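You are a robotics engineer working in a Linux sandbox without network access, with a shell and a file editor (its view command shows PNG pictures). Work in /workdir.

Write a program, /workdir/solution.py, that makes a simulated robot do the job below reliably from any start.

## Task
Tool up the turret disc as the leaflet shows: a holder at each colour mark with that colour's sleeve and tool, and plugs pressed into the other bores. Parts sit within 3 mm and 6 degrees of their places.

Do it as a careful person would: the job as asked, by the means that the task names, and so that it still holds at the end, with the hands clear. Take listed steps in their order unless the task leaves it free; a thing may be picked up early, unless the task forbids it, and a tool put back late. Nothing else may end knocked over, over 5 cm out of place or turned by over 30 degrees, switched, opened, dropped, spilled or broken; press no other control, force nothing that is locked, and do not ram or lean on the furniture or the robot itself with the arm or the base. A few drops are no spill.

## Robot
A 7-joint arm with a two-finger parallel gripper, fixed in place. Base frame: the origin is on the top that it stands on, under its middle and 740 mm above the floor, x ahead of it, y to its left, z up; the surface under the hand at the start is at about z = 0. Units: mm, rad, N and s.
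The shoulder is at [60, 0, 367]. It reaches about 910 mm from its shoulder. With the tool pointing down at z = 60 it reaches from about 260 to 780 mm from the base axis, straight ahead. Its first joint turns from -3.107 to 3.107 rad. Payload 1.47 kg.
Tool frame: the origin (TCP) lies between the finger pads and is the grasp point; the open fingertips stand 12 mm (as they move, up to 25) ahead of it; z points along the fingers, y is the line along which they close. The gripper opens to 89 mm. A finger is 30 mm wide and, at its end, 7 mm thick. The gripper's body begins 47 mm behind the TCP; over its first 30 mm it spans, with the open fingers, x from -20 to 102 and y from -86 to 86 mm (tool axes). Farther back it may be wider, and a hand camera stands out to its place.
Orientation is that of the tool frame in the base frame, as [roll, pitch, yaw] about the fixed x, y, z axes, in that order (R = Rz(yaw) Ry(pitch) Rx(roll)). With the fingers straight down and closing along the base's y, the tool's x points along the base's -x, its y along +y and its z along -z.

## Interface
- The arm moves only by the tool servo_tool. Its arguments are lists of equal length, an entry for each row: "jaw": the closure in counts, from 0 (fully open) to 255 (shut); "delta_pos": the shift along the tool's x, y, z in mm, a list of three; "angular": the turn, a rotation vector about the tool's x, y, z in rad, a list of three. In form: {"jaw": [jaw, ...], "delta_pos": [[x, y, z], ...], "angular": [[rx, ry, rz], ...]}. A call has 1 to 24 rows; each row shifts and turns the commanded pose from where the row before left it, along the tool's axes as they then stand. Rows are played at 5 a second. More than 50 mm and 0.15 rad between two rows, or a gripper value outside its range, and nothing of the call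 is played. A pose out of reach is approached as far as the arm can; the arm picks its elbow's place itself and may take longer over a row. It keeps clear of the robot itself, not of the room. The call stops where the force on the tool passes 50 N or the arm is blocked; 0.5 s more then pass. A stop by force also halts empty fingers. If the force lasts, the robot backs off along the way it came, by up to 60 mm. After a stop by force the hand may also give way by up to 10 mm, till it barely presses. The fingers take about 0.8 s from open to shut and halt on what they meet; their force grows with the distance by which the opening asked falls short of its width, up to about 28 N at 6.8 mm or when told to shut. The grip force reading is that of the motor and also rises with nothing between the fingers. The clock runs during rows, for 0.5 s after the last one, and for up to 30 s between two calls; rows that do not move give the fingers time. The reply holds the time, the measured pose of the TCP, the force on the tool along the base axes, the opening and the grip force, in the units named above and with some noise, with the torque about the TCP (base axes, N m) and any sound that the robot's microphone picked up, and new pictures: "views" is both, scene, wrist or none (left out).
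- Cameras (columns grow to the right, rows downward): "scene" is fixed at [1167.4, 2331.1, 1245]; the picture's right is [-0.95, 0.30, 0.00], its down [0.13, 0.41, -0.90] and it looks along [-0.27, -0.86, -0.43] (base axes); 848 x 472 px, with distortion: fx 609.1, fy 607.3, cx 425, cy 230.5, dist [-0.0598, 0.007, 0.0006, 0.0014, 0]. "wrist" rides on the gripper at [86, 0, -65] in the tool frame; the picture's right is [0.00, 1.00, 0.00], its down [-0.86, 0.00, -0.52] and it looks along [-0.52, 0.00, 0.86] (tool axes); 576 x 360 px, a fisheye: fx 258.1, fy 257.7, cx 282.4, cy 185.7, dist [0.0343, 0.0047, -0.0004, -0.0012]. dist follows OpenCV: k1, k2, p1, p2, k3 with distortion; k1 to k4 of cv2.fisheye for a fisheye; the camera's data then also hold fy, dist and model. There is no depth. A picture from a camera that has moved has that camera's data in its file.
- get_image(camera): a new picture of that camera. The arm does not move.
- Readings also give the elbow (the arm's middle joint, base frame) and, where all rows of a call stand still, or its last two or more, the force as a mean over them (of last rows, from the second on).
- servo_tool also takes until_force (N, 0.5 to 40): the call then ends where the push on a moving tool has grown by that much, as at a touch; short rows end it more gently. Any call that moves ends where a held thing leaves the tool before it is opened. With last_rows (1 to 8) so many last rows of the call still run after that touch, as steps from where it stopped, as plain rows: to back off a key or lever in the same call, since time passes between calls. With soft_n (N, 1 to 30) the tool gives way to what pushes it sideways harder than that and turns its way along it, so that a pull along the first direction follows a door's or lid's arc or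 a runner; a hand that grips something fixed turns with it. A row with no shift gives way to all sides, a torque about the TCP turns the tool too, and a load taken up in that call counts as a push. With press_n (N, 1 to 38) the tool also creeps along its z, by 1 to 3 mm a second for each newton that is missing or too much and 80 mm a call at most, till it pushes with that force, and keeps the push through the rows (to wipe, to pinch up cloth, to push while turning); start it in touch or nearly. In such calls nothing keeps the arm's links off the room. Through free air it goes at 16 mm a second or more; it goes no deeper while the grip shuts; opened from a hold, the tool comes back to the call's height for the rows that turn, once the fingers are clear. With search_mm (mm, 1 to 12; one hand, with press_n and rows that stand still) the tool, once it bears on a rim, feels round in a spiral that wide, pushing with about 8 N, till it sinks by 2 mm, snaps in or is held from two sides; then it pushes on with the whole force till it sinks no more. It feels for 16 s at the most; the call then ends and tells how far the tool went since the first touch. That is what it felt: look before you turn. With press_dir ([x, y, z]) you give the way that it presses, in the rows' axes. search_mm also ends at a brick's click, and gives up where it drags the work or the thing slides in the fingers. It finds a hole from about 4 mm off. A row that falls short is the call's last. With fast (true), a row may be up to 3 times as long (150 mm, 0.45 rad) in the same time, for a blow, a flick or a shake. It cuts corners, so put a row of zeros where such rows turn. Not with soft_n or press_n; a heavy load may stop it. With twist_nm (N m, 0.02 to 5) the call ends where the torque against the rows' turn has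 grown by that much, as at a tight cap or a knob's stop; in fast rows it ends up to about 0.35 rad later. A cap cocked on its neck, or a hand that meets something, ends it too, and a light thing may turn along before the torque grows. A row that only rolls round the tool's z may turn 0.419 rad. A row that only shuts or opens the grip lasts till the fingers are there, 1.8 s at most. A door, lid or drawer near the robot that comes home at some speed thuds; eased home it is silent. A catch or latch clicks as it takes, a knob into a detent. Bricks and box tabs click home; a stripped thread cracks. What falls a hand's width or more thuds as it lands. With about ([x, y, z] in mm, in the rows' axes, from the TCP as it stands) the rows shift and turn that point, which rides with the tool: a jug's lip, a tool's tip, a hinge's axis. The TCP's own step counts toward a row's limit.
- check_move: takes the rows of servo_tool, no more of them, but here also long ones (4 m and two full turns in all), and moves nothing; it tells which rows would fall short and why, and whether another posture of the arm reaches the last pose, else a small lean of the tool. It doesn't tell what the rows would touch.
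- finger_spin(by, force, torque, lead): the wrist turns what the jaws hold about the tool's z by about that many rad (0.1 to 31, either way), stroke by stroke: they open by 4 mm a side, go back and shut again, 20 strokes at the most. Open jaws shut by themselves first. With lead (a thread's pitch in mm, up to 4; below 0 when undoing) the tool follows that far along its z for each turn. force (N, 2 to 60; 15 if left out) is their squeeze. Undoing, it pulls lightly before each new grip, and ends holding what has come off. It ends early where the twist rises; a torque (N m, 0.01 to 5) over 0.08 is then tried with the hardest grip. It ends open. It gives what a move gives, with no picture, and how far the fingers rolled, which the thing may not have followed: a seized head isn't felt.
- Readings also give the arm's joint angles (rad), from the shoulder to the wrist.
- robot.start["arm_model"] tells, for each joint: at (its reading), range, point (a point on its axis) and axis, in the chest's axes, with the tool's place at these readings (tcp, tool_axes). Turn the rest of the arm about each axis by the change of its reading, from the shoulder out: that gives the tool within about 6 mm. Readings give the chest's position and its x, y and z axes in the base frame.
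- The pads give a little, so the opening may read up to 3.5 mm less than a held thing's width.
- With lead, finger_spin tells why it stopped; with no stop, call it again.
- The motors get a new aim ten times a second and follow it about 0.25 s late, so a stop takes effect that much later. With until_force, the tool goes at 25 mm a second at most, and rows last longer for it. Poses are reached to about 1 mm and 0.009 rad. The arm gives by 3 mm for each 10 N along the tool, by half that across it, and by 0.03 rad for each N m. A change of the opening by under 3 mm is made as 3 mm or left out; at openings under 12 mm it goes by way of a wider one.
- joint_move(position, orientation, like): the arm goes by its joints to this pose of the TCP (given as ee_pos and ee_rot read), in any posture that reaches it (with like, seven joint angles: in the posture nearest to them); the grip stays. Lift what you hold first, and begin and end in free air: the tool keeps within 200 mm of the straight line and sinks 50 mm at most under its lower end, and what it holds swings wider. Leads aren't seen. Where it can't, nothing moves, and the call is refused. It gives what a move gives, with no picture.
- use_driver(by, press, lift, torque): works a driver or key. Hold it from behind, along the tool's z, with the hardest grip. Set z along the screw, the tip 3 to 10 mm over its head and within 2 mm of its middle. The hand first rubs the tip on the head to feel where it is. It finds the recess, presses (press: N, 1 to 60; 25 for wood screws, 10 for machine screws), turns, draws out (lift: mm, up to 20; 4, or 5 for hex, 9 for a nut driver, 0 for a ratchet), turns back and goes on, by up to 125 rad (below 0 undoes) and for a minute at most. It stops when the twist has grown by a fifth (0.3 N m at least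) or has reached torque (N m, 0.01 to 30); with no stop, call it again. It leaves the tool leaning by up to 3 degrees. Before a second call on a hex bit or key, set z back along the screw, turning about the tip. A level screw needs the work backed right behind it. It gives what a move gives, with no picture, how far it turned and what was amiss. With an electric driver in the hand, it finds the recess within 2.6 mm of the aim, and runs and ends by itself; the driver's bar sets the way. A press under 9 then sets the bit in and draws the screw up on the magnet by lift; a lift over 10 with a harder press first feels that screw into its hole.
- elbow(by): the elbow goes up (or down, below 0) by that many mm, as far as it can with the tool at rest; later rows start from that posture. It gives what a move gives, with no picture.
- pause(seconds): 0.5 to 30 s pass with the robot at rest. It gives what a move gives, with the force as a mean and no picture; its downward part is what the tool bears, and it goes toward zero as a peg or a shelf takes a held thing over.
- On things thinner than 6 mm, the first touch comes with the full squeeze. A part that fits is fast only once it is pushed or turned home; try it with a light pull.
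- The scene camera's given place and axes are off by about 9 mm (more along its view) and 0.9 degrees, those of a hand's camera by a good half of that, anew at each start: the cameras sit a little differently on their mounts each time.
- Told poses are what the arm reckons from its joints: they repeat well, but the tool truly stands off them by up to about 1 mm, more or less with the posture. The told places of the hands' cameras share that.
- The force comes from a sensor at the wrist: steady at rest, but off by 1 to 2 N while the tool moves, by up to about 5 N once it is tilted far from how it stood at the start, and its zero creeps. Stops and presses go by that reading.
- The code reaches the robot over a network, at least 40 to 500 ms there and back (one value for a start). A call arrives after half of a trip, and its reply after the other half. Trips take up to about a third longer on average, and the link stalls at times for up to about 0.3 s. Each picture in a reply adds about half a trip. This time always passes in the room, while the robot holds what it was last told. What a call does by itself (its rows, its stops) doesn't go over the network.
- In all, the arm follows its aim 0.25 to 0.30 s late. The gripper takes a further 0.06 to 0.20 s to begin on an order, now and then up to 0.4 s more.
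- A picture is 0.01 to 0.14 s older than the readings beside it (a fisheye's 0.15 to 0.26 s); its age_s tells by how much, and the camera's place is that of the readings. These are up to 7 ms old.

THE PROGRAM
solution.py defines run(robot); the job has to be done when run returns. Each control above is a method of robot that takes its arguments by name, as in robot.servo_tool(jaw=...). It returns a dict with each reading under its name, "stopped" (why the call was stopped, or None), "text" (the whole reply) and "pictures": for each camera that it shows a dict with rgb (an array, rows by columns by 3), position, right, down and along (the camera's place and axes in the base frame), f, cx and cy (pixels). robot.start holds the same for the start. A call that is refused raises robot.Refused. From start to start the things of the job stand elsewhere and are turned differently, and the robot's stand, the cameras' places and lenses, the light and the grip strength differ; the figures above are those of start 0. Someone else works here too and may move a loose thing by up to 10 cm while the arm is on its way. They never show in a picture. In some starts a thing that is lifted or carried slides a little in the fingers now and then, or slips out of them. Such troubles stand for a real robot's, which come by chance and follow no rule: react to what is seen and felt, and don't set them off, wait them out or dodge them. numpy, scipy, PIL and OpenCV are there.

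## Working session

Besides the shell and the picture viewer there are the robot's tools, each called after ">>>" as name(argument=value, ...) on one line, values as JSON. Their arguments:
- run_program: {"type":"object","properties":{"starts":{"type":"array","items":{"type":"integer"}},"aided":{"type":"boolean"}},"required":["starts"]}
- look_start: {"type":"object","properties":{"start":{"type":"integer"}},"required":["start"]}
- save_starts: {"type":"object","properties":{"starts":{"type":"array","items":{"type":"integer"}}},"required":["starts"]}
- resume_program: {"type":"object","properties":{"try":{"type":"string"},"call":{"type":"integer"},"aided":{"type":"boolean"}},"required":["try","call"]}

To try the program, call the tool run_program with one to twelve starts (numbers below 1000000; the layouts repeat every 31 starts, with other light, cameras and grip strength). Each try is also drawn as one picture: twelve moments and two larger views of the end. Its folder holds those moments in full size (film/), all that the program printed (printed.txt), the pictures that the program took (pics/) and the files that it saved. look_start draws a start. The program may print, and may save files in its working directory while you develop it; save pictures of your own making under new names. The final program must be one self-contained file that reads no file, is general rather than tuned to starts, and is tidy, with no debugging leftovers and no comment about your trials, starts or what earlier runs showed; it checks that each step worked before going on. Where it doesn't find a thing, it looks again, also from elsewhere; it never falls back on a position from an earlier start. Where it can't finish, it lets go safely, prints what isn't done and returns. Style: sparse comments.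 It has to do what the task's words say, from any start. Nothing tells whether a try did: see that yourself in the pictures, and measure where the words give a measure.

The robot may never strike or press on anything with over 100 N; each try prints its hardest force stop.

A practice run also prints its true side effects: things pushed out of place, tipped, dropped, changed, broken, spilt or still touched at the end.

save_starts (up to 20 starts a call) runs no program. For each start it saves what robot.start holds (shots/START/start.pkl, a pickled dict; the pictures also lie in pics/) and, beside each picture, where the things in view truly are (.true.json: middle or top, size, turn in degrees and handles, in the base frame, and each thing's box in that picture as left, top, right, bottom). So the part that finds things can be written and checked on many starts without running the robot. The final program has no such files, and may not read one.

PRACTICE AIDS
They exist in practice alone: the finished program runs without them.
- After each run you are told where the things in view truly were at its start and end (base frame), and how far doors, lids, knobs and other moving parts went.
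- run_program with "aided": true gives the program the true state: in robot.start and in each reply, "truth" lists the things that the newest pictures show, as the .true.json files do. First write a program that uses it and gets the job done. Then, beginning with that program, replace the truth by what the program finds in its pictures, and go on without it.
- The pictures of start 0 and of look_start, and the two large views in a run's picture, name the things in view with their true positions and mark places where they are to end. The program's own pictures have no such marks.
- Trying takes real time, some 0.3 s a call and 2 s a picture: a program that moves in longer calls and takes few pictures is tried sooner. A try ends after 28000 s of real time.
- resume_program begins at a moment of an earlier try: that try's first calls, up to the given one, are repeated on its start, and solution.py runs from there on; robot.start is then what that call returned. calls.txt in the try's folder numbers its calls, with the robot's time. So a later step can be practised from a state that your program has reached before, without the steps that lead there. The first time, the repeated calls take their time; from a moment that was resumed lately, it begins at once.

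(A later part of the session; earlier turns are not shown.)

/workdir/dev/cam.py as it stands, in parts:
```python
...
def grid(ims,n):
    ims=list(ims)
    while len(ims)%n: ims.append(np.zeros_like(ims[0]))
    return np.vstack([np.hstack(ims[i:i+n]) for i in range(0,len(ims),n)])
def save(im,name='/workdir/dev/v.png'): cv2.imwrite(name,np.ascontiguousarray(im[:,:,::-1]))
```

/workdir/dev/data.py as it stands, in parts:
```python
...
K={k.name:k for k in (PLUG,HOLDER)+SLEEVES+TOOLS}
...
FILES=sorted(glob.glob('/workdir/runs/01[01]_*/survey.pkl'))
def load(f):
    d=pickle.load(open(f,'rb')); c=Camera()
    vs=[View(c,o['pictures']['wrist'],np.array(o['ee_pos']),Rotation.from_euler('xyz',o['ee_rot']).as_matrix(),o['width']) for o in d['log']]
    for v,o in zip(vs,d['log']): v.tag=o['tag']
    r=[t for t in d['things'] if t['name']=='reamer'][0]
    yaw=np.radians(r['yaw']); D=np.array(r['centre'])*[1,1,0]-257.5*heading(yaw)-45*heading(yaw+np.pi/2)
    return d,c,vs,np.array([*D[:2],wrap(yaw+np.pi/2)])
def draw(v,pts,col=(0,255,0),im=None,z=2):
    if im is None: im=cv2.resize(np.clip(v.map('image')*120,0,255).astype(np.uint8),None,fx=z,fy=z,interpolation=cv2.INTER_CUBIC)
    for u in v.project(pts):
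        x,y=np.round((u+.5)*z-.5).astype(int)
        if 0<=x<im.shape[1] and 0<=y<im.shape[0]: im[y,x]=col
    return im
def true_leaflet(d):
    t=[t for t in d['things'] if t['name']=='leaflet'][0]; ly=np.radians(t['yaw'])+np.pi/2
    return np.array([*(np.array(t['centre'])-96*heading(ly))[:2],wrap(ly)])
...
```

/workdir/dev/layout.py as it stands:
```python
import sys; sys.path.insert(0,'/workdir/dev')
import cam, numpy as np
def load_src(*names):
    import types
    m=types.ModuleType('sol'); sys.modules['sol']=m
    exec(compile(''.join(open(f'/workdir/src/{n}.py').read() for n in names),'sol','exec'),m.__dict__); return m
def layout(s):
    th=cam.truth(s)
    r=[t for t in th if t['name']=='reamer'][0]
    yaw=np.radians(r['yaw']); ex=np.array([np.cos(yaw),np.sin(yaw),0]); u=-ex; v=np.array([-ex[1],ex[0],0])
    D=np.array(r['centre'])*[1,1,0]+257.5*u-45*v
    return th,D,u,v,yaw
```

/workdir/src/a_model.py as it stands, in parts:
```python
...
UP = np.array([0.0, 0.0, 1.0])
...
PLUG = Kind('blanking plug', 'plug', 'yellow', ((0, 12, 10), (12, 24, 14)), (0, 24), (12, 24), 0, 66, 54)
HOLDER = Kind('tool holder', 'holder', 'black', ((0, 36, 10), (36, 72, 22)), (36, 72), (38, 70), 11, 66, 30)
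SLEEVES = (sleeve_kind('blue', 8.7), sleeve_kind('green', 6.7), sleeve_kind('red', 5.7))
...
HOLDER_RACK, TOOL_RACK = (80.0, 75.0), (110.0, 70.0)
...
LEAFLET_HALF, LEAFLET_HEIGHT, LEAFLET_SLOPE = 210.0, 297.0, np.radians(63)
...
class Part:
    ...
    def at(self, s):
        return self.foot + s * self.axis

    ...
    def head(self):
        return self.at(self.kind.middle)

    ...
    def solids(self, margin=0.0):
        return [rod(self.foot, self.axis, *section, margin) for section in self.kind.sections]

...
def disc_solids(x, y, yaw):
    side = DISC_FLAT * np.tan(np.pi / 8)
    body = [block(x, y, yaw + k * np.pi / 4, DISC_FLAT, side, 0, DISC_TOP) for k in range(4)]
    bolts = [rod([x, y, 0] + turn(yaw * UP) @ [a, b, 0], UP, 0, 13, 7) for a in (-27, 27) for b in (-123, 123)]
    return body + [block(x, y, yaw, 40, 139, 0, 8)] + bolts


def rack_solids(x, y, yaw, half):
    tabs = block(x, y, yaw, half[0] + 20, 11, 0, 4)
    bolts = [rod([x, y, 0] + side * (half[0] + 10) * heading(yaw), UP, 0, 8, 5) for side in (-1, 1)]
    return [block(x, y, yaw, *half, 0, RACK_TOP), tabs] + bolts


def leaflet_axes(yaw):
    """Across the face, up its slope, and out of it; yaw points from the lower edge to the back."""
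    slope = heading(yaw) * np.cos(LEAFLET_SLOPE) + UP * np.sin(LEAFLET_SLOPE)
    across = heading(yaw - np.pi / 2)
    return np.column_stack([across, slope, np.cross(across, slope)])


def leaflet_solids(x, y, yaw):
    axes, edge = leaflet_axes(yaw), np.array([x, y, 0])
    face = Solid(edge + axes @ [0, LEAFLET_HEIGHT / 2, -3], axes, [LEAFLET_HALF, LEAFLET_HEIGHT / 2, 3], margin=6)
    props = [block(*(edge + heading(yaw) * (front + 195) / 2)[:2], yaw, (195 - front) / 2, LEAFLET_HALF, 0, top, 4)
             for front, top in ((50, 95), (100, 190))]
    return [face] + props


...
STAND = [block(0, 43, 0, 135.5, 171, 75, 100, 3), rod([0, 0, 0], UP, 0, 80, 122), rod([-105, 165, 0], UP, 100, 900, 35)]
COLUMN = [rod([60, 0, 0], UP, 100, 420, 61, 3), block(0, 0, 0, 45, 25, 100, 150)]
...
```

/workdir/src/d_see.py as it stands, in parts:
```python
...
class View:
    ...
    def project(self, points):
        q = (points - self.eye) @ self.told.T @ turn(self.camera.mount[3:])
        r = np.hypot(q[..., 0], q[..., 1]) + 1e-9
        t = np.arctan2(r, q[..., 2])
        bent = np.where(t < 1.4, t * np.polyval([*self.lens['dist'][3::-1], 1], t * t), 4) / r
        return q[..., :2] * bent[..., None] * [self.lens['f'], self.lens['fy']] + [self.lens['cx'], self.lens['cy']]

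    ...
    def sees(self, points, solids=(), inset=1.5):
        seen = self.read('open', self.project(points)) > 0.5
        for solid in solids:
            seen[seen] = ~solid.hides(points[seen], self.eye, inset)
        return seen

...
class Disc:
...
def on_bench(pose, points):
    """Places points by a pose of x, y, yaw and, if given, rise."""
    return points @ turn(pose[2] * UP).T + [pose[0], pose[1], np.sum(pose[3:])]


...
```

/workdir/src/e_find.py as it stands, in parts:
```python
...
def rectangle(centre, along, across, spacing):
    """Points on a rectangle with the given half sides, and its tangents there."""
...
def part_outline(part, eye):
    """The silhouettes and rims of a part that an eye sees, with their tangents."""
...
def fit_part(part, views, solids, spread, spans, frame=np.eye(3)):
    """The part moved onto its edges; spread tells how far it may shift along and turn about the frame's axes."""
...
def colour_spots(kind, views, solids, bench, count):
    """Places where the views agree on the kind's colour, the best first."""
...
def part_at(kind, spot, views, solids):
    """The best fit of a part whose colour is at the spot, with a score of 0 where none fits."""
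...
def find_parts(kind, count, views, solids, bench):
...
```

View /workdir/start0/pics/000_scene.png

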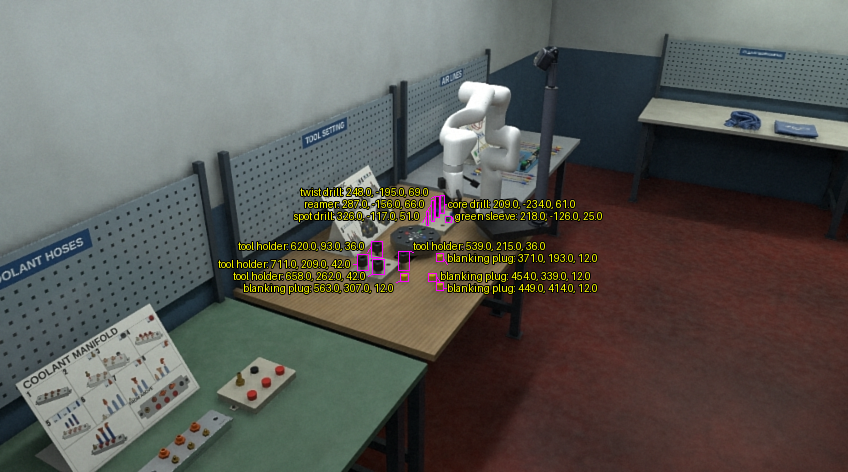

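View /workdir/runs/008_start11/film.png

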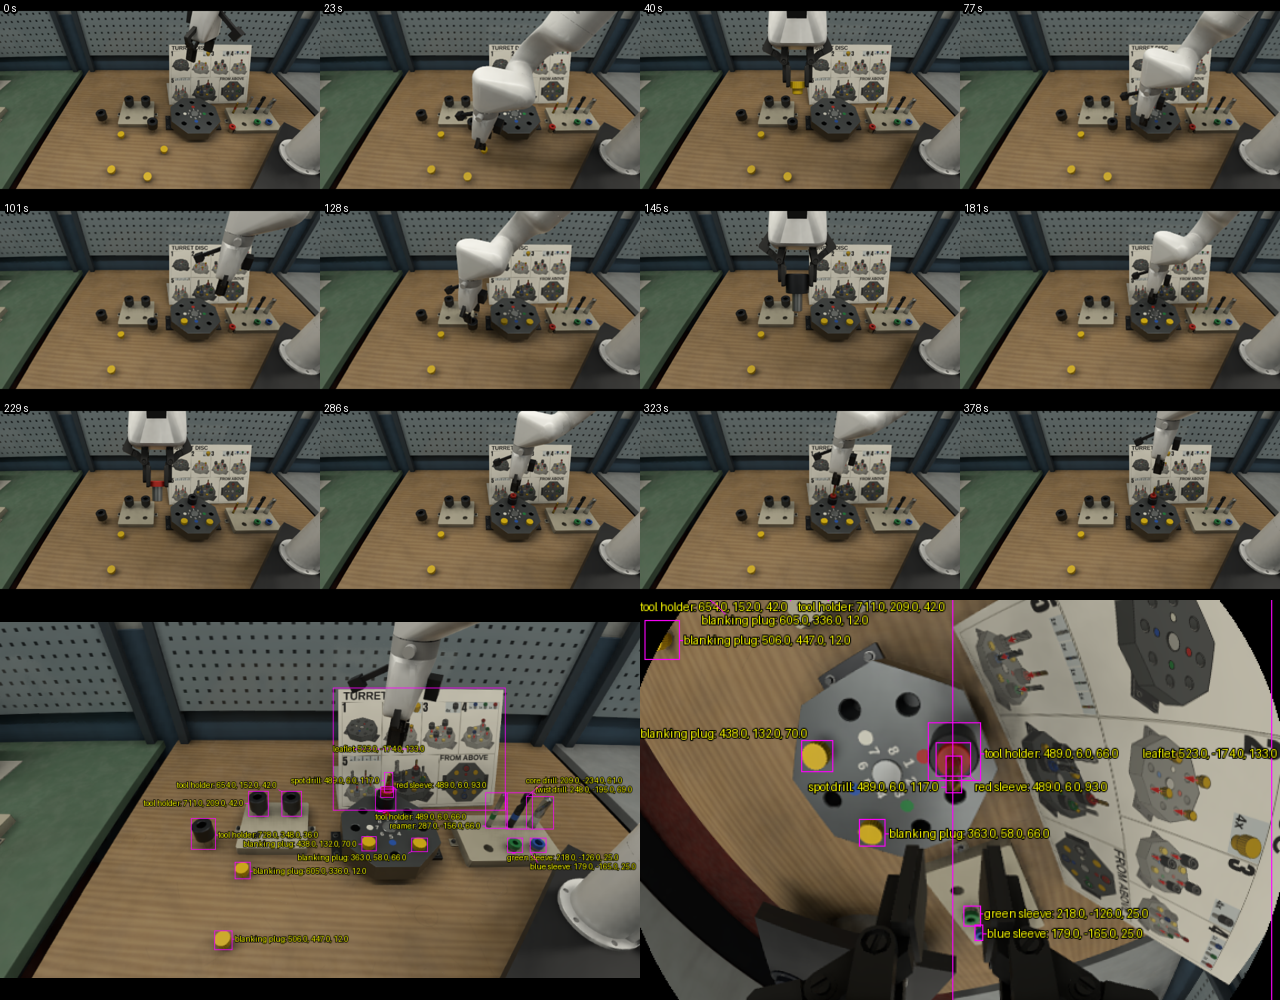

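```bash
cd /workdir/dev && cat >> data.py <<'E'
def fixed(f):
    d,c,vs,D=load(f); m,g,pose,marks,bench,lf,R=pickle.load(open(f.replace('survey','fix'),'rb'))
    c.mount,c.gain=m,g; disc=Disc(pose,marks)
    sol=disc_solids(*disc.pose)+STAND+COLUMN+leaflet_solids(*lf)+rack_solids(*R[0],TOOL_RACK)+rack_solids(*R[1],HOLDER_RACK)
    return d,c,vs,D,disc,bench,lf,R,sol
def report(parts,things):
    out=[]
    for p in parts:
        ts=[t for t in things if t['name']==p.kind.name]
        mid=p.at(p.kind.length/2)
        if not ts: out.append('%s ? %.2f'%(p.kind.name,p.score)); continue
        t=min(ts,key=lambda t:np.linalg.norm(mid-t['centre']))
        out.append('%s %.2f %s t%.0f/%d'%(p.kind.name[:6],p.score,(mid-t['centre']).round(1),np.degrees(np.arccos(p.axis[2])),t['tilt']))
    return ' | '.join(out)
E
cat > t5.py <<'E'
from data import *
for f in FILES[int(sys.argv[1])::2]:
    d,c,vs,D,disc,bench,lf,R,sol=fixed(f); print(f[14:26])
    for kind,n in ((HOLDER,4),(PLUG,4),*[(k,1) for k in SLEEVES]):
        t0=time.time(); ps=find_parts(kind,n,vs,sol,bench); sol=sol+[s for p in ps for s in p.solids()]
        print('   ',len(ps),report(ps,d['things']),'%.1fs'%(time.time()-t0),flush=True)
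E
export OMP_NUM_THREADS=1; (python3 t5.py 0 > f1.txt 2>&1 &); python3 t5.py 1 > f2.txt 2>&1; sleep 5; cat f1.txt f2.txt
```

```text
010_start2/s
    4 tool h 0.69 [-0.2  0.9 -1.2] t0/0 | tool h 0.70 [ 1.   1.  -1.4] t0/0 | tool h 0.68 [ 0.8  1.  -2.8] t0/0 | tool h 0.68 [ 0.6  0.9 -1.5] t0/0 6.7s
    4 blanki 0.78 [-0.7 -0.3 -0.3] t0/0 | blanki 0.77 [-1.  -0.5 -0.2] t0/0 | blanki 0.75 [-1.   1.2 -0.4] t0/0 | blanki 0.77 [-0.2 -0.2  0.1] t0/0 8.5s
    1 blue s 0.69 [ 0.2 -1.3 -0.9] t0/0 5.7s
    1 green  0.75 [ 0.3 -1.2  0.4] t0/0 7.0s
    1 red sl 0.71 [-0.6 -0.8  0.2] t0/0 8.1s
011_start13/
    4 tool h 0.71 [ 1.9  0.6 -1.7] t0/0 | tool h 0.68 [ 2.2  0.7 -1.6] t0/0 | tool h 0.71 [ 2.2  0.6 -1.9] t0/0 | tool h 0.72 [ 2.1  0.5 -2.1] t0/0 6.1s
    4 blanki 0.79 [ 1.8  1.6 -0. ] t0/0 | blanki 0.79 [0.9 1.4 0.4] t0/0 | blanki 0.78 [1.4 0.8 0.2] t0/0 | blanki 0.77 [1.1 1.  1.2] t0/0 7.5s
    1 blue s 0.70 [ 1.9  1.  -0.6] t0/0 5.4s
    1 green  0.79 [ 1.6  0.7 -0.2] t0/0 6.6s
    1 red sl 0.82 [ 1.5  0.9 -0.4] t0/0 7.5s
011_start21/
    4 tool h 0.67 [ 0.5 -0.  -3.2] t0/0 | tool h 0.63 [ 1.   0.6 -3.4] t0/0 | tool h 0.67 [ 0.6  0.4 -2.2] t0/0 | tool h 0.68 [ 0.8  0.7 -2.4] t0/0 5.9s
    4 blanki 0.75 [-0.   0.5 -0.1] t0/0 | blanki 0.83 [-0.2 -0.3 -0.5] t0/0 | blanki 0.78 [ 0.  -0.2 -0.3] t0/0 | blanki 0.81 [ 0.2 -0.   0.3] t0/0 6.3s
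    1 blue s 0.60 [ 0.4 -0.9 -1.3] t0/0 6.1s
    1 green  0.71 [ 0.4 -0.5 -1.4] t0/0 6.5s
    1 red sl 0.59 [-0.6  1.4  0.1] t85/84 8.0s
011_start31/
    4 tool h 0.75 [1.1 1.  0.1] t0/0 | tool h 0.74 [ 1.6  0.9 -1.1] t0/0 | tool h 0.73 [ 1.4  0.8 -2. ] t0/0 | tool h 0.72 [ 1.6  0.8 -2. ] t0/0 6.2s
    4 blanki 0.82 [1.2 0.5 0.1] t0/0 | blanki 0.81 [ 1.1  0.3 -0.2] t0/0 | blanki 0.79 [ 0.9  0.1 -0.5] t0/0 | blanki 0.80 [ 0.8  0.8 -0.2] t0/0 7.8s
    1 blue s 0.73 [ 0.7  0.5 -0.9] t0/0 5.8s
    1 green  0.76 [ 0.8  0.4 -0.8] t0/0 7.6s
    1 red sl 0.64 [ 1.7  0.9 -0.4] t83/84 9.5s
011_start36/
    4 tool h 0.68 [ 1.1  1.  -2.6] t0/0 | tool h 0.69 [ 1.   1.4 -3.3] t0/0 | tool h 0.68 [ 0.5  1.2 -3.4] t0/0 | tool h 0.67 [ 1.6 -0.6 -3.9] t0/0 6.3s
    4 blanki 0.80 [ 0.5  0.9 -0.1] t0/0 | blanki 0.80 [0.5 1.2 0.1] t0/0 | blanki 0.76 [-0.6  0.6 -0.3] t0/0 | blanki 0.73 [-0.   0.6 -0.3] t0/0 7.8s
    1 blue s 0.64 [ 0.2  0.8 -0.4] t0/0 5.4s
    1 green  0.74 [-0.4  0.9 -0.5] t0/0 7.0s
    1 red sl 0.76 [ 0.2  0.8 -0.6] t0/0 8.1s
011_start47/
    4 tool h 0.73 [-0.6  1.5 -0.4] t0/0 | tool h 0.62 [-1.   0.7 -2.9] t0/0 | tool h 0.66 [-1.   1.  -2.9] t0/0 | tool h 0.66 [-0.7  1.3 -2.7] t0/0 8.0s
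    4 blanki 0.76 [-0.6  0.9 -0.7] t0/0 | blanki 0.77 [-0.5  0.9 -0.8] t0/0 | blanki 0.75 [-0.8  0.6 -0.3] t0/0 | blanki 0.78 [-1.1  1.2 -0.2] t0/0 8.2s
    1 blue s 0.70 [-1.2  0.5 -1.4] t0/0 6.3s
    1 green  0.74 [-1.5  0.4 -0.5] t0/0 8.2s
    1 red sl 0.55 [-1.9  0.3 -1.6] t85/84 9.6s
010_start7/s
    4 tool h 0.70 [ 0.7 -0.5 -3. ] t0/0 | tool h 0.69 [ 0.5 -0.5 -2.9] t0/0 | tool h 0.70 [ 0.6 -0.7 -2.6] t0/0 | tool h 0.68 [-0.3 -0.5 -3.3] t0/0 6.1s
    4 blanki 0.77 [ 0.4 -0.5 -0.9] t0/0 | blanki 0.77 [-0.3 -0.6 -0.6] t0/0 | blanki 0.82 [ 0.5 -1.   0. ] t0/0 | blanki 0.82 [ 0.2 -1.  -0.7] t0/0 6.8s
    1 blue s 0.72 [ 1.5 -0.7 -0.9] t0/0 5.0s
    1 green  0.74 [ 1.3 -0.9 -0. ] t0/0 6.3s
    1 red sl 0.72 [ 0.9 -0.9  0.3] t0/0 6.8s
011_start17/
    4 tool h 0.67 [ 1.4  0.3 -1.6] t0/0 | tool h 0.64 [ 2.7 -0.2 -3. ] t0/0 | tool h 0.67 [ 0.8  0.5 -1.3] t0/0 | tool h 0.67 [ 1.7 -0.1 -1.9] t0/0 6.1s
    4 blanki 0.75 [ 0.5 -0.3 -0.7] t0/0 | blanki 0.78 [1.2 0.2 0. ] t0/0 | blanki 0.73 [ 0.9 -0.3  0.9] t0/0 | blanki 0.75 [1.3 0.4 0.1] t0/0 7.6s
    1 blue s 0.54 [2.3 0.5 0.2] t0/0 6.5s
    1 green  0.65 [ 0.5 -0.2 -1.8] t0/0 7.2s
    1 red sl 0.70 [ 0.4 -0.7 -1.7] t0/0 7.9s
011_start23/
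    4 tool h 0.69 [ 0.8 -1.5 -2. ] t0/0 | tool h 0.70 [ 0.9 -0.6 -2. ] t0/0 | tool h 0.70 [ 1.4 -1.3 -1.6] t0/0 | tool h 0.71 [ 0.9 -0.9 -1.9] t0/0 6.1s
    4 blanki 0.76 [ 0.3 -0.9 -0.2] t0/0 | blanki 0.82 [ 0.9 -0.8 -0.1] t0/0 | blanki 0.80 [ 0.4 -0.9  0.3] t0/0 | blanki 0.79 [ 0.6 -0.9  0.5] t0/0 6.9s
    1 blue s 0.75 [-0.1 -1.2 -0.3] t0/0 5.2s
    1 green  0.74 [-0.4 -2.  -0.4] t0/0 6.6s
    1 red sl 0.63 [-0.9 -3.7  1.2] t68/67 8.5s
011_start34/
    4 tool h 0.60 [-0.7  1.1 -3.4] t0/0 | tool h 0.46 [-1.5  0.  34.6] t173/0 | tool h 0.56 [-0.8  0.1  0.5] t0/0 | tool h 0.54 [-1.2  0.6 -3.5] t0/0 10.8s
    4 blanki 0.70 [-1.5 -0.  -0.7] t0/0 | blanki 0.71 [-1.4  0.2 -0.6] t0/0 | blanki 0.72 [-1.2  0.3 -0.4] t0/0 | blanki 0.74 [-1.9  0.3 -0. ] t0/0 7.4s
    1 blue s 0.55 [-1.4 -0.  -1.6] t0/0 6.7s
    1 green  0.60 [-2.1  0.3 -1. ] t0/0 8.8s
    0  9.5s
011_start40/
    4 tool h 0.67 [ 1.3  1.6 -2.2] t0/0 | tool h 0.69 [ 1.8  1.7 -2.7] t0/0 | tool h 0.71 [ 1.7  1.7 -1.3] t0/0 | tool h 0.70 [ 1.4  2.  -2.3] t0/0 6.1s
    4 blanki 0.78 [0.8 1.6 0.2] t0/0 | blanki 0.77 [1.  0.8 0.2] t0/0 | blanki 0.79 [ 1.   1.1 -0.1] t0/0 | blanki 0.78 [0.8 1.1 0.1] t0/0 7.6s
    1 blue s 0.68 [ 1.2  0.4 -0.4] t0/0 5.5s
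    1 green  0.74 [ 1.1  0.8 -0.5] t0/0 7.1s
    1 red sl 0.77 [ 0.4  0.5 -0.9] t0/0 8.0s
011_start51/
    4 tool h 0.72 [-0.2  1.4 -0.7] t0/0 | tool h 0.74 [-0.2  1.4 -0.5] t0/0 | tool h 0.77 [-0.   0.9 -2.6] t0/0 | tool h 0.76 [ 0.4  0.9 -2.5] t0/0 6.4s
    4 blanki 0.79 [ 0.4  1.  -0.4] t0/0 | blanki 0.81 [ 0.4  0.9 -0.5] t0/0 | blanki 0.84 [ 0.3  0.6 -0.5] t0/0 | blanki 0.76 [ 0.6  0.4 -0.2] t0/0 8.0s
    1 blue s 0.82 [0.3 1.  1.6] t0/0 5.6s
    1 green  0.78 [ 0.3  0.7 -0.7] t0/0 7.6s
    1 red sl 0.83 [ 0.1  0.7 -1. ] t0/0 8.5s
```

```bash
cd /workdir/dev && cat > t6.py <<'E'
from data import *
def crops(p,vs,sol,n=6,half=40,z=4):
    out=[]
    vv=sorted((v for v in vs if v.sees(p.head[None],sol)[0]),key=lambda v:np.linalg.norm(v.eye-p.head))[:n]
    for v in vv:
        im=draw(v,part_outline(p,v.eye)[0],z=z); u=(v.project(p.at(p.kind.length/2))*z).astype(int); h=half*z
        im=cv2.copyMakeBorder(im,h,h,h,h,0); out.append(im[u[1]:u[1]+2*h,u[0]:u[0]+2*h])
    while len(out)<n: out.append(np.zeros((2*half*z,2*half*z,3),np.uint8))
    return out
if __name__=='__main__':
    ims=[]
    for f,names in ((FILES[4],['tool holder']),(FILES[7],['tool holder','red sleeve'])):
        d,c,vs,D,disc,bench,lf,R,sol=fixed(f); print(f)
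        for nm in names:
          for t in [t for t in d['things'] if t['name']==nm][:2]:
            print(t)
            k=K[nm]; p=Part(k,np.array(t['centre'])-UP*k.length/2)
            if not t['tilt']: p=fit_part(p,vs,sol,[3,3,1e-3,1e-4,1e-4,1e-4],(4,3,2))
            ims+=crops(p,vs,sol,5)
    cam.save(cam.grid(ims,5))
E
python3 t6.py
```

```text
/workdir/runs/011_start21/survey.pkl
{'name': 'tool holder', 'centre': [280.0, 550.0, 42.0], 'size': [44.0, 44.0, 72.0], 'yaw': -90.0, 'tilt': 0, 'foot_top_z': [6.0, 78.0]}
{'name': 'tool holder', 'centre': [280.0, 470.0, 42.0], 'size': [44.0, 44.0, 72.0], 'yaw': -90.0, 'tilt': 0, 'foot_top_z': [6.0, 78.0]}
/workdir/runs/011_start34/survey.pkl
{'name': 'tool holder', 'centre': [791.0, -237.0, 36.0], 'size': [44.0, 44.0, 72.0], 'yaw': 1.0, 'tilt': 0, 'foot_top_z': [0.0, 72.0]}
{'name': 'tool holder', 'centre': [570.0, -231.0, 42.0], 'size': [44.0, 44.0, 72.0], 'yaw': 180.0, 'tilt': 0, 'foot_top_z': [6.0, 78.0]}
{'name': 'red sleeve', 'centre': [201.0, -192.0, 12.0], 'size': [28.0, 28.0, 38.0], 'yaw': 73.0, 'tilt': 84, 'foot_top_z': [-8.0, 32.0]}
```

View /workdir/dev/v.png

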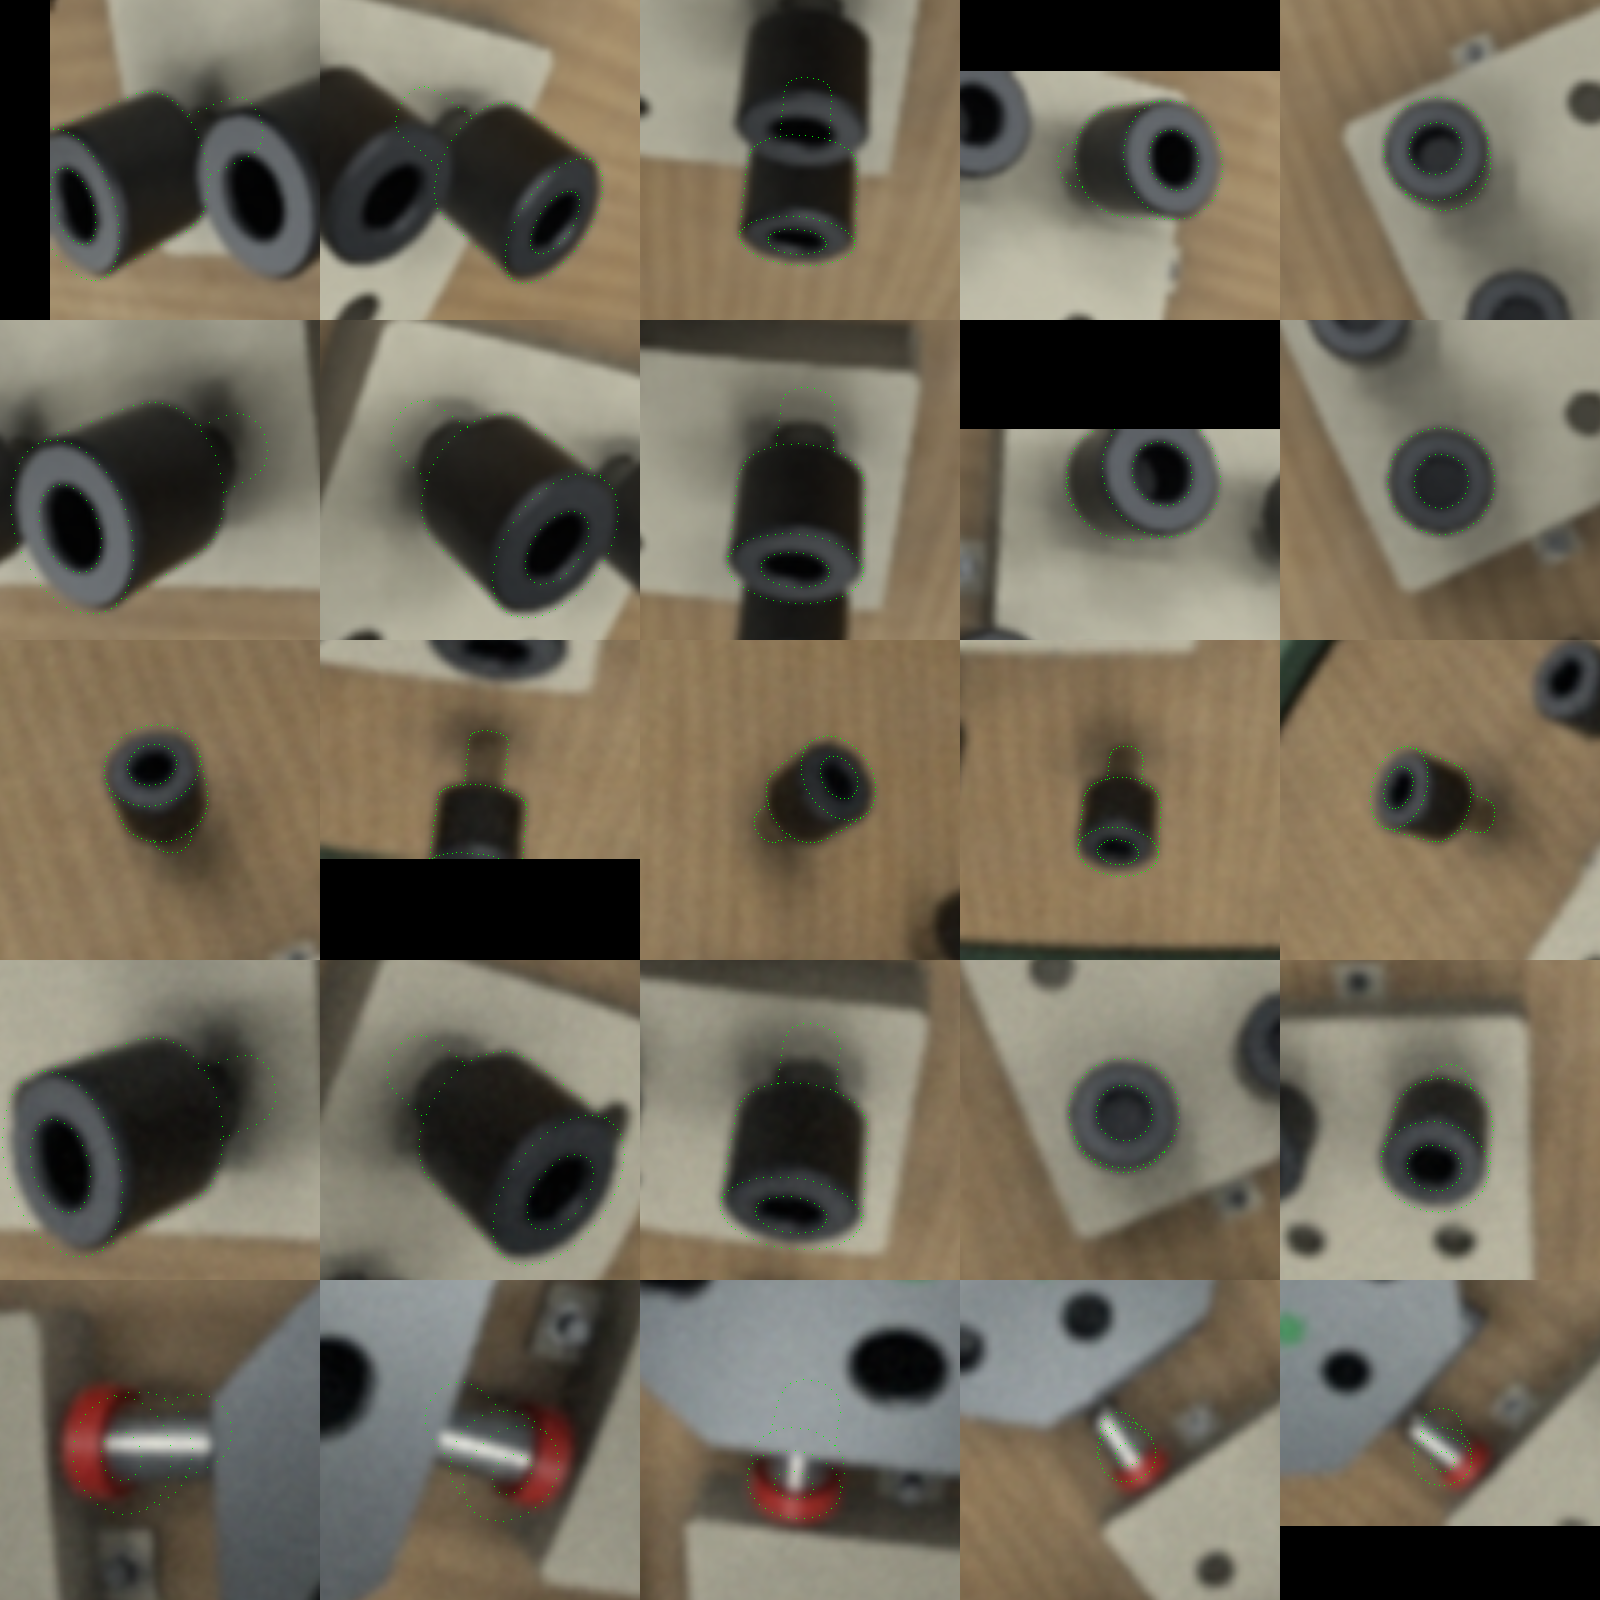

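```bash
cd /workdir && cat runs/008_start11/printed.txt | cut -c1-260 | head -120; ls runs/008_start11; head -c 1500 runs/008_start11/calls.txt
```

```text
jm [400. 200. 300.] [0.] [ 0.53 -0.22  0.    2.35 -0.    1.01  0.18] [ 0.54 -0.22 -0.01  2.35  0.    1.01  0.18] None [-0.4 -0.1 -0.3] 3.8
STOP stopped in row 12: the force on the tool changed by as much as was asked; the commanded pose now lies on the row's line, as far along as the tool got
table p [330.9 219.3  25. ] F [-0.2, -0.4, 0.5] None M [0.05, -0.01, -0.01] w 27.6 0.0 stopped in row 12: the force on the tool changed by as much as was asked; the commanded pose now lies on the row's line, as far along as the tool got t 9.0 ['stopped in row 
table p [330.8 219.3  25. ] F [0.3, -0.4, 0.4] [0.08, -0.28, 0.46] M [0.06, 0.02, 0.0] w 27.6 0.1 None t 10.4 ['truth'] []
STOP stopped in row 9: the force on the tool changed by as much as was asked; the commanded pose now lies on the row's line, as far along as the tool got
disc p [373.7 122.3  91.2] F [-0.1, -0.1, 0.5] None M [0.01, -0.01, 0.0] w 27.6 0.1 stopped in row 9: the force on the tool changed by as much as was asked; the commanded pose now lies on the row's line, as far along as the tool got t 17.1 ['stopped in row 9',
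disc p [373.7 122.3  91.2] F [-0.2, -0.2, 0.7] [-0.11, -0.08, 0.71] M [0.02, -0.04, 0.01] w 27.6 0.1 None t 18.5 ['truth'] []
jm [430. 257. 260.] [0.] [ 0.61  0.02  0.    2.22 -0.    0.9   0.26] [ 0.52  0.02  0.09  2.22 -0.    0.9   0.26] None [-0.2  0.3 -0.1] 1.6
at p [429.3 257.   38.6] F [-0.2, -0.1, -0.2] [-0.13, -0.27, 0.09] M [0.02, -0.03, 0.0] w 43.6 0.1 None t 27.0 ['truth'] []
shut p [429.3 257.1  38.8] F [0.0, -0.2, 0.8] [-0.2, -0.23, 0.57] M [0.05, -0.01, 0.0] w 27.6 25.9 None t 29.1 ['truth'] []
lift p [428.9 256.9  68.5] F [-0.1, -0.2, -0.2] None M [0.03, 0.0, 0.0] w 27.6 26.0 None t 30.7 ['truth'] []
up p [429.8 257.  260.2] F [-0.2, 0.1, 0.0] [-0.15, -0.12, -0.07] M [-0.01, -0.03, 0.0] w 27.6 26.2 None t 33.8 ['truth'] []
jm [403. 318. 406.] [0.] [ 0.47  0.06  0.    1.82  0.56  1.49 -2.  ] [ 0.52  0.06 -0.05  1.82  0.56  1.49 -2.  ] None [-0.3  0.3  0. ] 3.6
jm [400. 200. 300.] [0.] [ 0.53 -0.22  0.    2.35 -0.    1.01  0.18] [ 0.53 -0.22  0.    2.35 -0.    1.01  0.19] None [ 0.2  0.1 -0.2] 3.8
jm [438. 132. 260.] [0.] [ 0.34 -0.14  0.    2.4  -0.    0.88 -0.01] [ 0.35 -0.14 -0.02  2.4  -0.    0.88 -0.01] None [ 0.2 -0.5  0.1] 1.5
 step p [438.  131.7 109.1] F [-0.1, -0.3, 0.1] None M [0.05, -0.01, 0.01] w 27.6 25.8 None t 50.2 ['truth'] []
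 step p [438.2 132.  107.7] F [-0.2, -0.4, 0.0] None M [0.07, -0.02, 0.01] w 27.6 26.1 None t 51.2 ['truth'] []
 step p [437.9 131.8 105.4] F [-0.1, 0.0, 0.1] None M [0.0, -0.02, 0.0] w 27.6 25.9 None t 52.3 ['truth'] []
 step p [437.9 131.9 104.3] F [-0.2, -0.3, 0.2] None M [0.05, -0.03, 0.0] w 27.6 25.5 None t 53.3 ['truth'] []
 step p [437.2 132.1 103.1] F [-2.0, 0.1, 0.4] None M [0.05, 0.04, 0.0] w 27.6 25.6 None t 54.3 ['truth'] []
 step p [437.5 131.8 102.3] F [-3.0, -0.5, 3.4] None M [0.03, 0.07, 0.01] w 27.6 26.0 None t 55.4 ['truth'] []
 step p [437.2 132.  101.4] F [-3.8, -1.2, 4.6] None M [0.01, 0.12, 0.01] w 27.6 25.9 None t 56.4 ['truth'] []
 step p [437.3 132.1  99.3] F [-4.2, -1.6, 3.2] None M [-0.02, 0.08, 0.0] w 27.6 25.8 None t 57.4 ['truth'] []
 step p [437.3 132.   98.8] F [-5.0, -2.0, 5.4] None M [-0.02, 0.11, 0.0] w 27.6 26.2 None t 58.4 ['truth'] []
 step p [437.4 132.1  98.3] F [-5.9, -2.2, 8.2] None M [-0.05, 0.16, 0.01] w 27.6 26.4 None t 59.5 ['truth'] []
search p [437.3 131.4  96. ] F [-7.2, 12.3, 8.9] [-1.55, -0.25, 7.92] M [0.46, 0.22, -0.02] w 27.6 25.8 None t 76.5 ['the tool went since the first touch', 'truth'] [[0.0, -0.7, -2.2]]
time: 76.5
ee_pos: [437.3, 131.4, 96.0]
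ee_rot: [-3.126, -0.002, 0.353]
contact_force: [-7.2, 12.3, 8.9]
mean force: [-1.55, -0.25, 7.92]
moment: [0.46, 0.22, -0.02]
width: 27.6
grasp_force: 25.8
joint angles: [0.311, 0.271, 0.019, 2.508, 0.028, 0.361, -0.049]
elbow: [183.1, 41.1, 635.0]
joints allow a turn about the tool's z of: [3.84, -3.84]
the tool went since the first touch: [0.0, -0.7, -2.2]
chest position: [-0.1, 0.0, 367.1]
chest axes: [[1.0, 0.0, 0.0001], [0.0, 1.0, 0.0], [-0.0001, 0.0, 1.0]]
rest p [437.2 131.4  96. ] F [-7.4, 12.4, 8.9] [-7.23, 12.41, 8.94] M [0.45, 0.17, -0.02] w 27.6 26.2 None t 77.8 ['truth'] []
open p [437.2 131.6  96.1] F [-0.4, -0.2, 0.3] [-0.47, -0.2, 0.18] M [0.04, -0.06, 0.0] w 42.4 0.1 None t 80.2 ['truth'] []
[{'name': 'blanking plug', 'centre': [438.0, 132.0, 70.0], 'size': [28.0, 28.0, 24.0], 'yaw': 12.0, 'tilt': 3, 'foot_top_z': [57.0, 83.0]}]
jm [398. 371. 260.] [0.] [ 0.83  0.18  0.    2.02 -0.    0.94  0.48] [ 0.84  0.18 -0.01  2.02  0.    0.94  0.48] None [-0.1  1.3 -0.1] 1.8
at p [398.3 370.8  38.8] F [-0.2, -0.3, 0.2] [-0.09, -0.29, 0.23] M [0.05, -0.03, 0.0] w 42.4 0.1 None t 91.8 ['truth'] []
shut p [398.3 370.8  38.7] F [-0.3, -0.3, 0.3] [-0.09, -0.27, 0.29] M [0.05, -0.04, 0.0] w 27.6 25.8 None t 94.0 ['truth'] []
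lift p [398.2 370.8  68.8] F [-0.2, -0.2, 0.1] None M [0.03, -0.03, 0.01] w 27.6 26.0 None t 95.5 ['truth'] []
up p [397.3 371.3 259.9] F [-0.4, -0.1, 0.0] [-0.25, -0.18, -0.15] M [0.02, -0.06, 0.0] w 27.6 25.5 None t 98.8 ['truth'] []
jm [364.  58. 260.] [0.] [ 0.19 -0.47  0.    2.69 -0.    0.92 -0.16] [ 0.19 -0.47 -0.    2.69 -0.    0.92 -0.16] None [-0.6  0.1  0. ] 2.0
 step p [365.4  58.2 108.9] F [-0.1, 0.2, -0.2] None M [-0.03, -0.02, 0.0] w 27.6 26.2 None t 105.9 ['truth'] []
 step p [364.9  58.2 107.1] F [-0.4, -0.3, 0.0] None M [0.05, -0.06, 0.0] w 27.6 25.9 None t 107.0 ['truth'] []
 step p [365.2  58.2 105.7] F [0.0, 0.0, 0.1] None M [0.01, 0.0, 0.0] w 27.6 25.6 None t 108.0 ['truth'] []
 step p [365.4  58.4 104.4] F [-0.5, 0.0, 0.6] None M [-0.01, -0.02, 0.0] w 27.6 26.1 None t 109.0 ['truth'] []
 step p [365.2  58.4 104.2] F [-2.8, -0.6, 5.2] None M [0.05, -0.03, 0.0] w 27.6 25.6 None t 110.1 ['truth'] []
 step p [364.9  58.5 103.9] F [-3.8, -0.5, 8.5] None M [0.01, 0.04, 0.0] w 27.6 25.8 None t 111.1 ['truth'] []
search p [362.8  58.   91.6] F [-0.4, 0.3, 0.9] [-3.72, -0.45, 10.46] M [0.0, -0.07, -0.02] w 27.6 25.7 stopped in row 2: it sank and bears again, or is held from two sides; the commanded pose is now the measured one t 115.2 ['the tool went since the first tou
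time: 115.2
ee_pos: [362.8, 58.0, 91.6]
ee_rot: [-3.138, 0.002, 0.347]
contact_force: [-0.4, 0.3, 0.9]
mean force: [-3.72, -0.45, 10.46]
moment: [0.0, -0.07, -0.02]
width: 27.6
grasp_force: 25.7
joint angles: [0.187, 0.089, 0.003, 2.819, 0.014, 0.236, -0.171]
elbow: [136.9, 15.2, 653.9]
joints allow a turn about the tool's z of: [3.316, -2.967]
the tool went since the first touch: [-2.0, -0.5, -12.1]
chest position: [-0.1, 0.0, 367.1]
chest axes: [[1.0, 0.0, 0.0], [0.0, 1.0, 0.0], [0.0, 0.0, 1.0]]
heard: snap
stopped in row 2: it sank and bears again, or is held from two sides; the commanded p
rest p [362.8  58.   91.6] F [-0.9, 0.1, 0.8] [-0.61, -0.03, 0.8] M [0.01, -0.1, -0.04] w 27.6 25.6 None t 116.3 ['truth'] []
open p [362.8  58.   91.5] F [-0.5, -0.3, 0.2] [-0.4, -0.12, 0.39] M [0.04, -0.07, 0.01] w 42.4 0.1 None t 118.5 ['truth'] []
[{'name': 'blanking plug', 'centre': [363.0, 58.0, 66.0], 'size': [28.0, 28.0, 24.0], 'yaw': 121.0, 'tilt': 0, 'foot_top_z': [54.0, 78.0]}]
jm [534. 220. 260.] [0.] [ 0.43  0.24  0.    1.94 -0.    0.96  0.09] [ 0.44  0.24 -0.    1.94  0.    0.96  0.08] None [-0.2 -0.1  0. ] 2.7
at p [534.1 220.2  72.3] F [-0.2, -0.2, 0.2] [-0.15, -0.27, 0.05] M [0.02, -0.03, -0.01] w 60.4 0.0 None t 131.9 ['truth'] []
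shut p [534.2 220.1  72.3] F [-0.2, -0.4, 0.3] [-0.19, -0.26, 0.09] M [0.07, -0.02, 0.0] w 43.6 26.2 None t 134.1 ['truth'] []
lift p [532.7 220.2 101.1] F [-0.4, -0.3, -4.2] None M [0.05, -0.05, 0.0] w 43.6 25.9 None t 135.6 ['truth'] []
up p [533.4 220.3 260.5] F [-0.2, -0.3, -4.0] [-0.25, -0.4, -4.26] M [0.05, -0.03, 0.0] w 43.6 26.0 None t 138.6 ['truth'] []
jm [403. 318. 406.] [0.] [ 0.47  0.06  0.    1.82  0.56  1.49 -2.  ] [ 0.45  0.05  0.02  1.82  0.56  1.48 -2.  ] None [ 0.2 -0.2 -0.7] 3.3
jm [400. 200. 300.] [0.] [ 0.53 -0.22  0.    2.35 -0.    1.01  0.18] [ 0.53 -0.22  0.    2.36  0.    1.    0.18] None [-0.1 -0.1 -1. ] 3.7
jm [490.   6. 260.] [0.] [ 0.01 -0.04  0.    2.3  -0.    0.89 -0.33] [ 0.04 -0.05 -0.02  2.3   0.    0.89 -0.34] None [-0.2  1.3  0. ] 2.4
 step p [489.6   6.5 141. ] F [-0.4, 0.0, -4.5] None M [0.0, -0.05, 0.0] w 43.6 26.0 None t 156.9 ['truth'] []
 step p [489.5   6.4 139.9] F [-0.2, -0.2, -4.5] None M [0.02, -0.04, 0.0] w 43.6 26.1 None t 157.9 ['truth'] []
 step p [489.6   6.3 138.4] F [-0.5, -0.3, -4.5] None M [0.05, -0.07, 0.0] w 43.6 25.8 None t 158.9 ['truth'] []
 step p [489.8   6.3 136.7] F [-0.4, -0.4, -4.1] None M [0.06, -0.06, 0.01] w 43.6 25.2 None t 160.0 ['truth'] []
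 step p [489.8   6.1 135.2] F [-0.1, -0.7, -4.4] None M [0.06, -0.02, 0.0] w 43.6 26.0 None t 161.0 ['truth'] []
 step p [489.7   6.3 133.8] F [0.0, -0.5, -4.6] None M [0.03, -0.03, 0.01] w 43.6 25.2 None t 162.0 ['truth'] []
 step p [489.5   6.2 132.4] F [0.1, -0.3, -4.8] None M [0.01, -0.03, 0.0] w 43.6 25.8 None t 163.1 ['truth'] []
 step p [489.7   6.4 130.9] F [-0.3, -0.2, -4.3] None M [0.0, -0.08, 0.0] w 43.6 25.7 None t 164.1 ['truth'] []
 step p [489.4   6.  129.5] F [-0.2, -0.4, -4.2] None M [0.03, -0.07, 0.0] w 43.6 26.0 None t 165.1 ['truth'] []
 step p [489.6   6.  127.2] F [-0.3, -0.7, -4.4] None M [0.06, -0.06, -0.01] w 43.6 26.1 None t 166.1 ['truth'] []
 step p [489.2   6.  125.9] F [-0.4, -0.6, -4.5] None M [0.06, -0.09, 0.0] w 43.6 26.5 None t 167.1 ['truth'] []
 step p [490.1   6.4 124.9] F [0.0, -0.9, -4.5] None M [0.03, -0.03, 0.0] w 43.6 26.2 None t 168.2 ['truth'] []
 step p [489.7   6.3 123.1] F [0.0, -0.5, -4.4] None M [0.02, -0.03, 0.01] w 43.6 25.8 None t 169.2 ['truth'] []
 step p [489.7   6.2 121.8] F [-0.4, -0.7, -4.1] None M [0.07, -0.09, 0.0] w 43.6 26.0 None t 170.2 ['truth'] []
 step p [489.5   6.1 120.6] F [-0.2, -0.8, -4.5] None M [0.09, -0.07, 0.0] w 43.6 26.1 None t 171.3 ['truth'] []
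 step p [489.6   6.3 118.6] F [0.0, -0.3, -4.3] None M [0.02, -0.01, 0.0] w 43.6 25.9 None t 172.3 ['truth'] []
 step p [489.6   6.2 117.3] F [-0.1, -0.4, -4.6] None M [0.02, -0.04, 0.0] w 43.6 25.5 None t 173.3 ['truth'] []
 step p [489.5   6.2 115.6] F [-0.1, -0.7, -4.4] None M [0.06, -0.07, 0.0] w 43.6 25.6 None t 174.3 ['truth'] []
 step p [489.5   6.1 113.9] F [-0.2, -0.6, -4.4] None M [0.05, -0.1, 0.0] w 43.6 26.0 None t 175.3 ['truth'] []
 step p [489.7   6.2 112.7] F [-0.2, -0.5, -4.3] None M [0.06, -0.1, 0.01] w 43.6 25.6 None t 176.4 ['truth'] []
 step p [489.4   6.1 111.6] F [0.0, -0.5, -4.1] None M [0.05, -0.05, 0.0] w 43.6 25.7 None t 177.4 ['truth'] []
 step p [489.6   6.2 110. ] F [-0.5, -0.6, -4.0] None M [-0.03, -0.06, 0.01] w 43.6 25.7 None t 178.4 ['truth'] []
 step p [490.1   6.1 108.2] F [-0.3, -0.5, -4.4] None M [0.04, -0.05, 0.01] w 43.6 26.2 None t 179.5 ['truth'] []
 step p [489.8   6.  107. ] F [-0.1, 0.1, -4.2] None M [-0.03, -0.05, 0.0] w 43.6 25.5 None t 180.6 ['truth'] []
 step p [489.5   6.1 105.2] F [0.0, -0.9, -4.3] None M [0.09, -0.05, 0.01] w 43.6 26.1 None t 181.6 ['truth'] []
 step p [489.7   6.1 104. ] F [-0.3, -0.4, -4.4] None M [0.03, -0.11, 0.0] w 43.6 25.6 None t 182.7 ['truth'] []
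 step p [489.4   6.2 102.6] F [0.5, -0.6, -4.4] None M [0.08, 0.01, 0.01] w 43.6 25.7 None t 183.7 ['truth'] []
 step p [489.5   6.2 102.3] F [-0.7, -0.5, -0.3] None M [0.09, 0.0, 0.0] w 43.6 25.9 None t 184.7 ['truth'] []
search p [488.3   4.6 101.4] F [-8.0, 11.3, 3.8] [-0.37, -0.4, 3.82] M [0.22, 0.12, 0.03] w 42.4 22.7 None t 201.9 ['the tool went since the first touch', 'truth'] [[-1.5, -1.4, -1.0]]
time: 201.9
ee_pos: [488.3, 4.6, 101.4]
ee_rot: [-3.129, 0.005, 0.429]
contact_force: [-8.0, 11.3, 3.8]
mean force: [-0.37, -0.4, 3.82]
moment: [0.22, 0.12, 0.03]
width: 42.4
grasp_force: 22.7
calls.txt
film
film.png
log.pkl
pics
printed.txt
solution.py
1 3.8 s joint_move
2 5.8 s servo_tool
3 9.0 s servo_tool
4 10.4 s servo_tool
5 12.0 s servo_tool
6 13.5 s servo_tool
7 14.5 s servo_tool
8 17.1 s servo_tool
9 18.5 s servo_tool
10 19.7 s servo_tool
11 21.3 s joint_move
12 23.0 s servo_tool
13 24.2 s servo_tool
14 25.8 s servo_tool
15 27.0 s servo_tool
16 29.1 s servo_tool
17 30.7 s servo_tool
18 32.5 s servo_tool
19 33.8 s servo_tool
20 34.9 s servo_tool
21 38.5 s joint_move
22 39.7 s servo_tool
23 43.5 s joint_move
24 45.0 s joint_move
25 46.6 s servo_tool
26 47.8 s servo_tool
27 49.1 s servo_tool
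28 50.2 s servo_tool
29 51.2 s servo_tool
30 52.3 s servo_tool
31 53.3 s servo_tool
32 54.3 s servo_tool
33 55.4 s servo_tool
34 56.4 s servo_tool
35 57.4 s servo_tool
36 58.4 s servo_tool
37 59.5 s servo_tool
38 76.5 s servo_tool
39 77.8 s servo_tool
40 80.2 s servo_tool
41 81.4 s servo_tool
42 82.7 s servo_tool
43 84.4 s servo_tool
44 86.2 s joint_move
45 87.8 s servo_tool
46 89.0 s servo_tool
47 90.6 s servo_tool
48 91.8 s servo_tool
49 94.0 s servo_tool
50 95.5 s servo_tool
51 97.5 s servo_tool
52 98.8 s servo_tool
53 100.8 s joint_move
54 102.4 s servo_tool
55 103.7 s servo_tool
56 104.8 s servo_tool
57 105.9 s servo_tool
58 107.0 s servo_tool
59 108.0 s servo_tool
60 109.0 s servo_tool
61 110.1 s servo_tool
62 111.1 s servo_tool
63 115.2 s servo_tool
64 116.3 s servo_tool
65 118.5 s servo_tool
66 119.7 s servo_tool
67 121.0 s servo_tool
68 122.7 s servo_tool
69 125.4 s joint_move
70 127.8 s servo_tool
71 129.1 s servo_tool
72
```

```bash
cd /workdir/dev && cat > t7.py <<'E'
from data import *
ims=[]
for f in (FILES[1],FILES[2]):
    d,c,vs,D,disc,bench,lf,R,sol=fixed(f); T=true_leaflet(d); print(f,lf,T)
    across, slope, _ = leaflet_axes(0).T
    pts,_=rectangle(slope*LEAFLET_HEIGHT/2,across*LEAFLET_HALF,slope*LEAFLET_HEIGHT/2,3)
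    vv=sorted(vs,key=lambda v:-v.sees(on_bench(T,pts)).sum())[:3]
    for v in vv:
        im=draw(v,on_bench(T,pts),(0,255,0),z=1); ims.append(draw(v,on_bench(lf,pts),(255,0,0),im,z=1))
cam.save(cam.grid(ims,3))
d,c,vs,D,disc,bench,lf,R,sol=fixed(FILES[7])
k=K['red sleeve']
for s in colour_spots(k,vs,sol,bench,4):
    p=part_at(k,s,vs,sol); print(s,p.foot,p.axis,p.score)
E
python3 t7.py
```

```text
/workdir/runs/010_start7/survey.pkl [400.49 135.19   0.1 ] [383.72 131.3    0.12]
/workdir/runs/011_start13/survey.pkl [ 303.6  -378.16   -1.56] [ 302.   -367.     -1.57]
[ 184.14 -192.73   19.6 ] [ 178.83 -190.68  -19.49] [-0.  0.  1.] 0.0
[-296.83  -64.57   83.11] [-290.73  -96.33   80.84] [-0.12  0.99  0.07] 0.17604868078383262
[-295.27 -101.84   82.31] [-289.97  -68.48   84.56] [-0.13 -0.99 -0.07] 0.18376987118591936
[-302.86  -51.94   64.55] [-293.05  -80.83   71.26] [-0.17  0.97 -0.18] 0.1737770286136175
```

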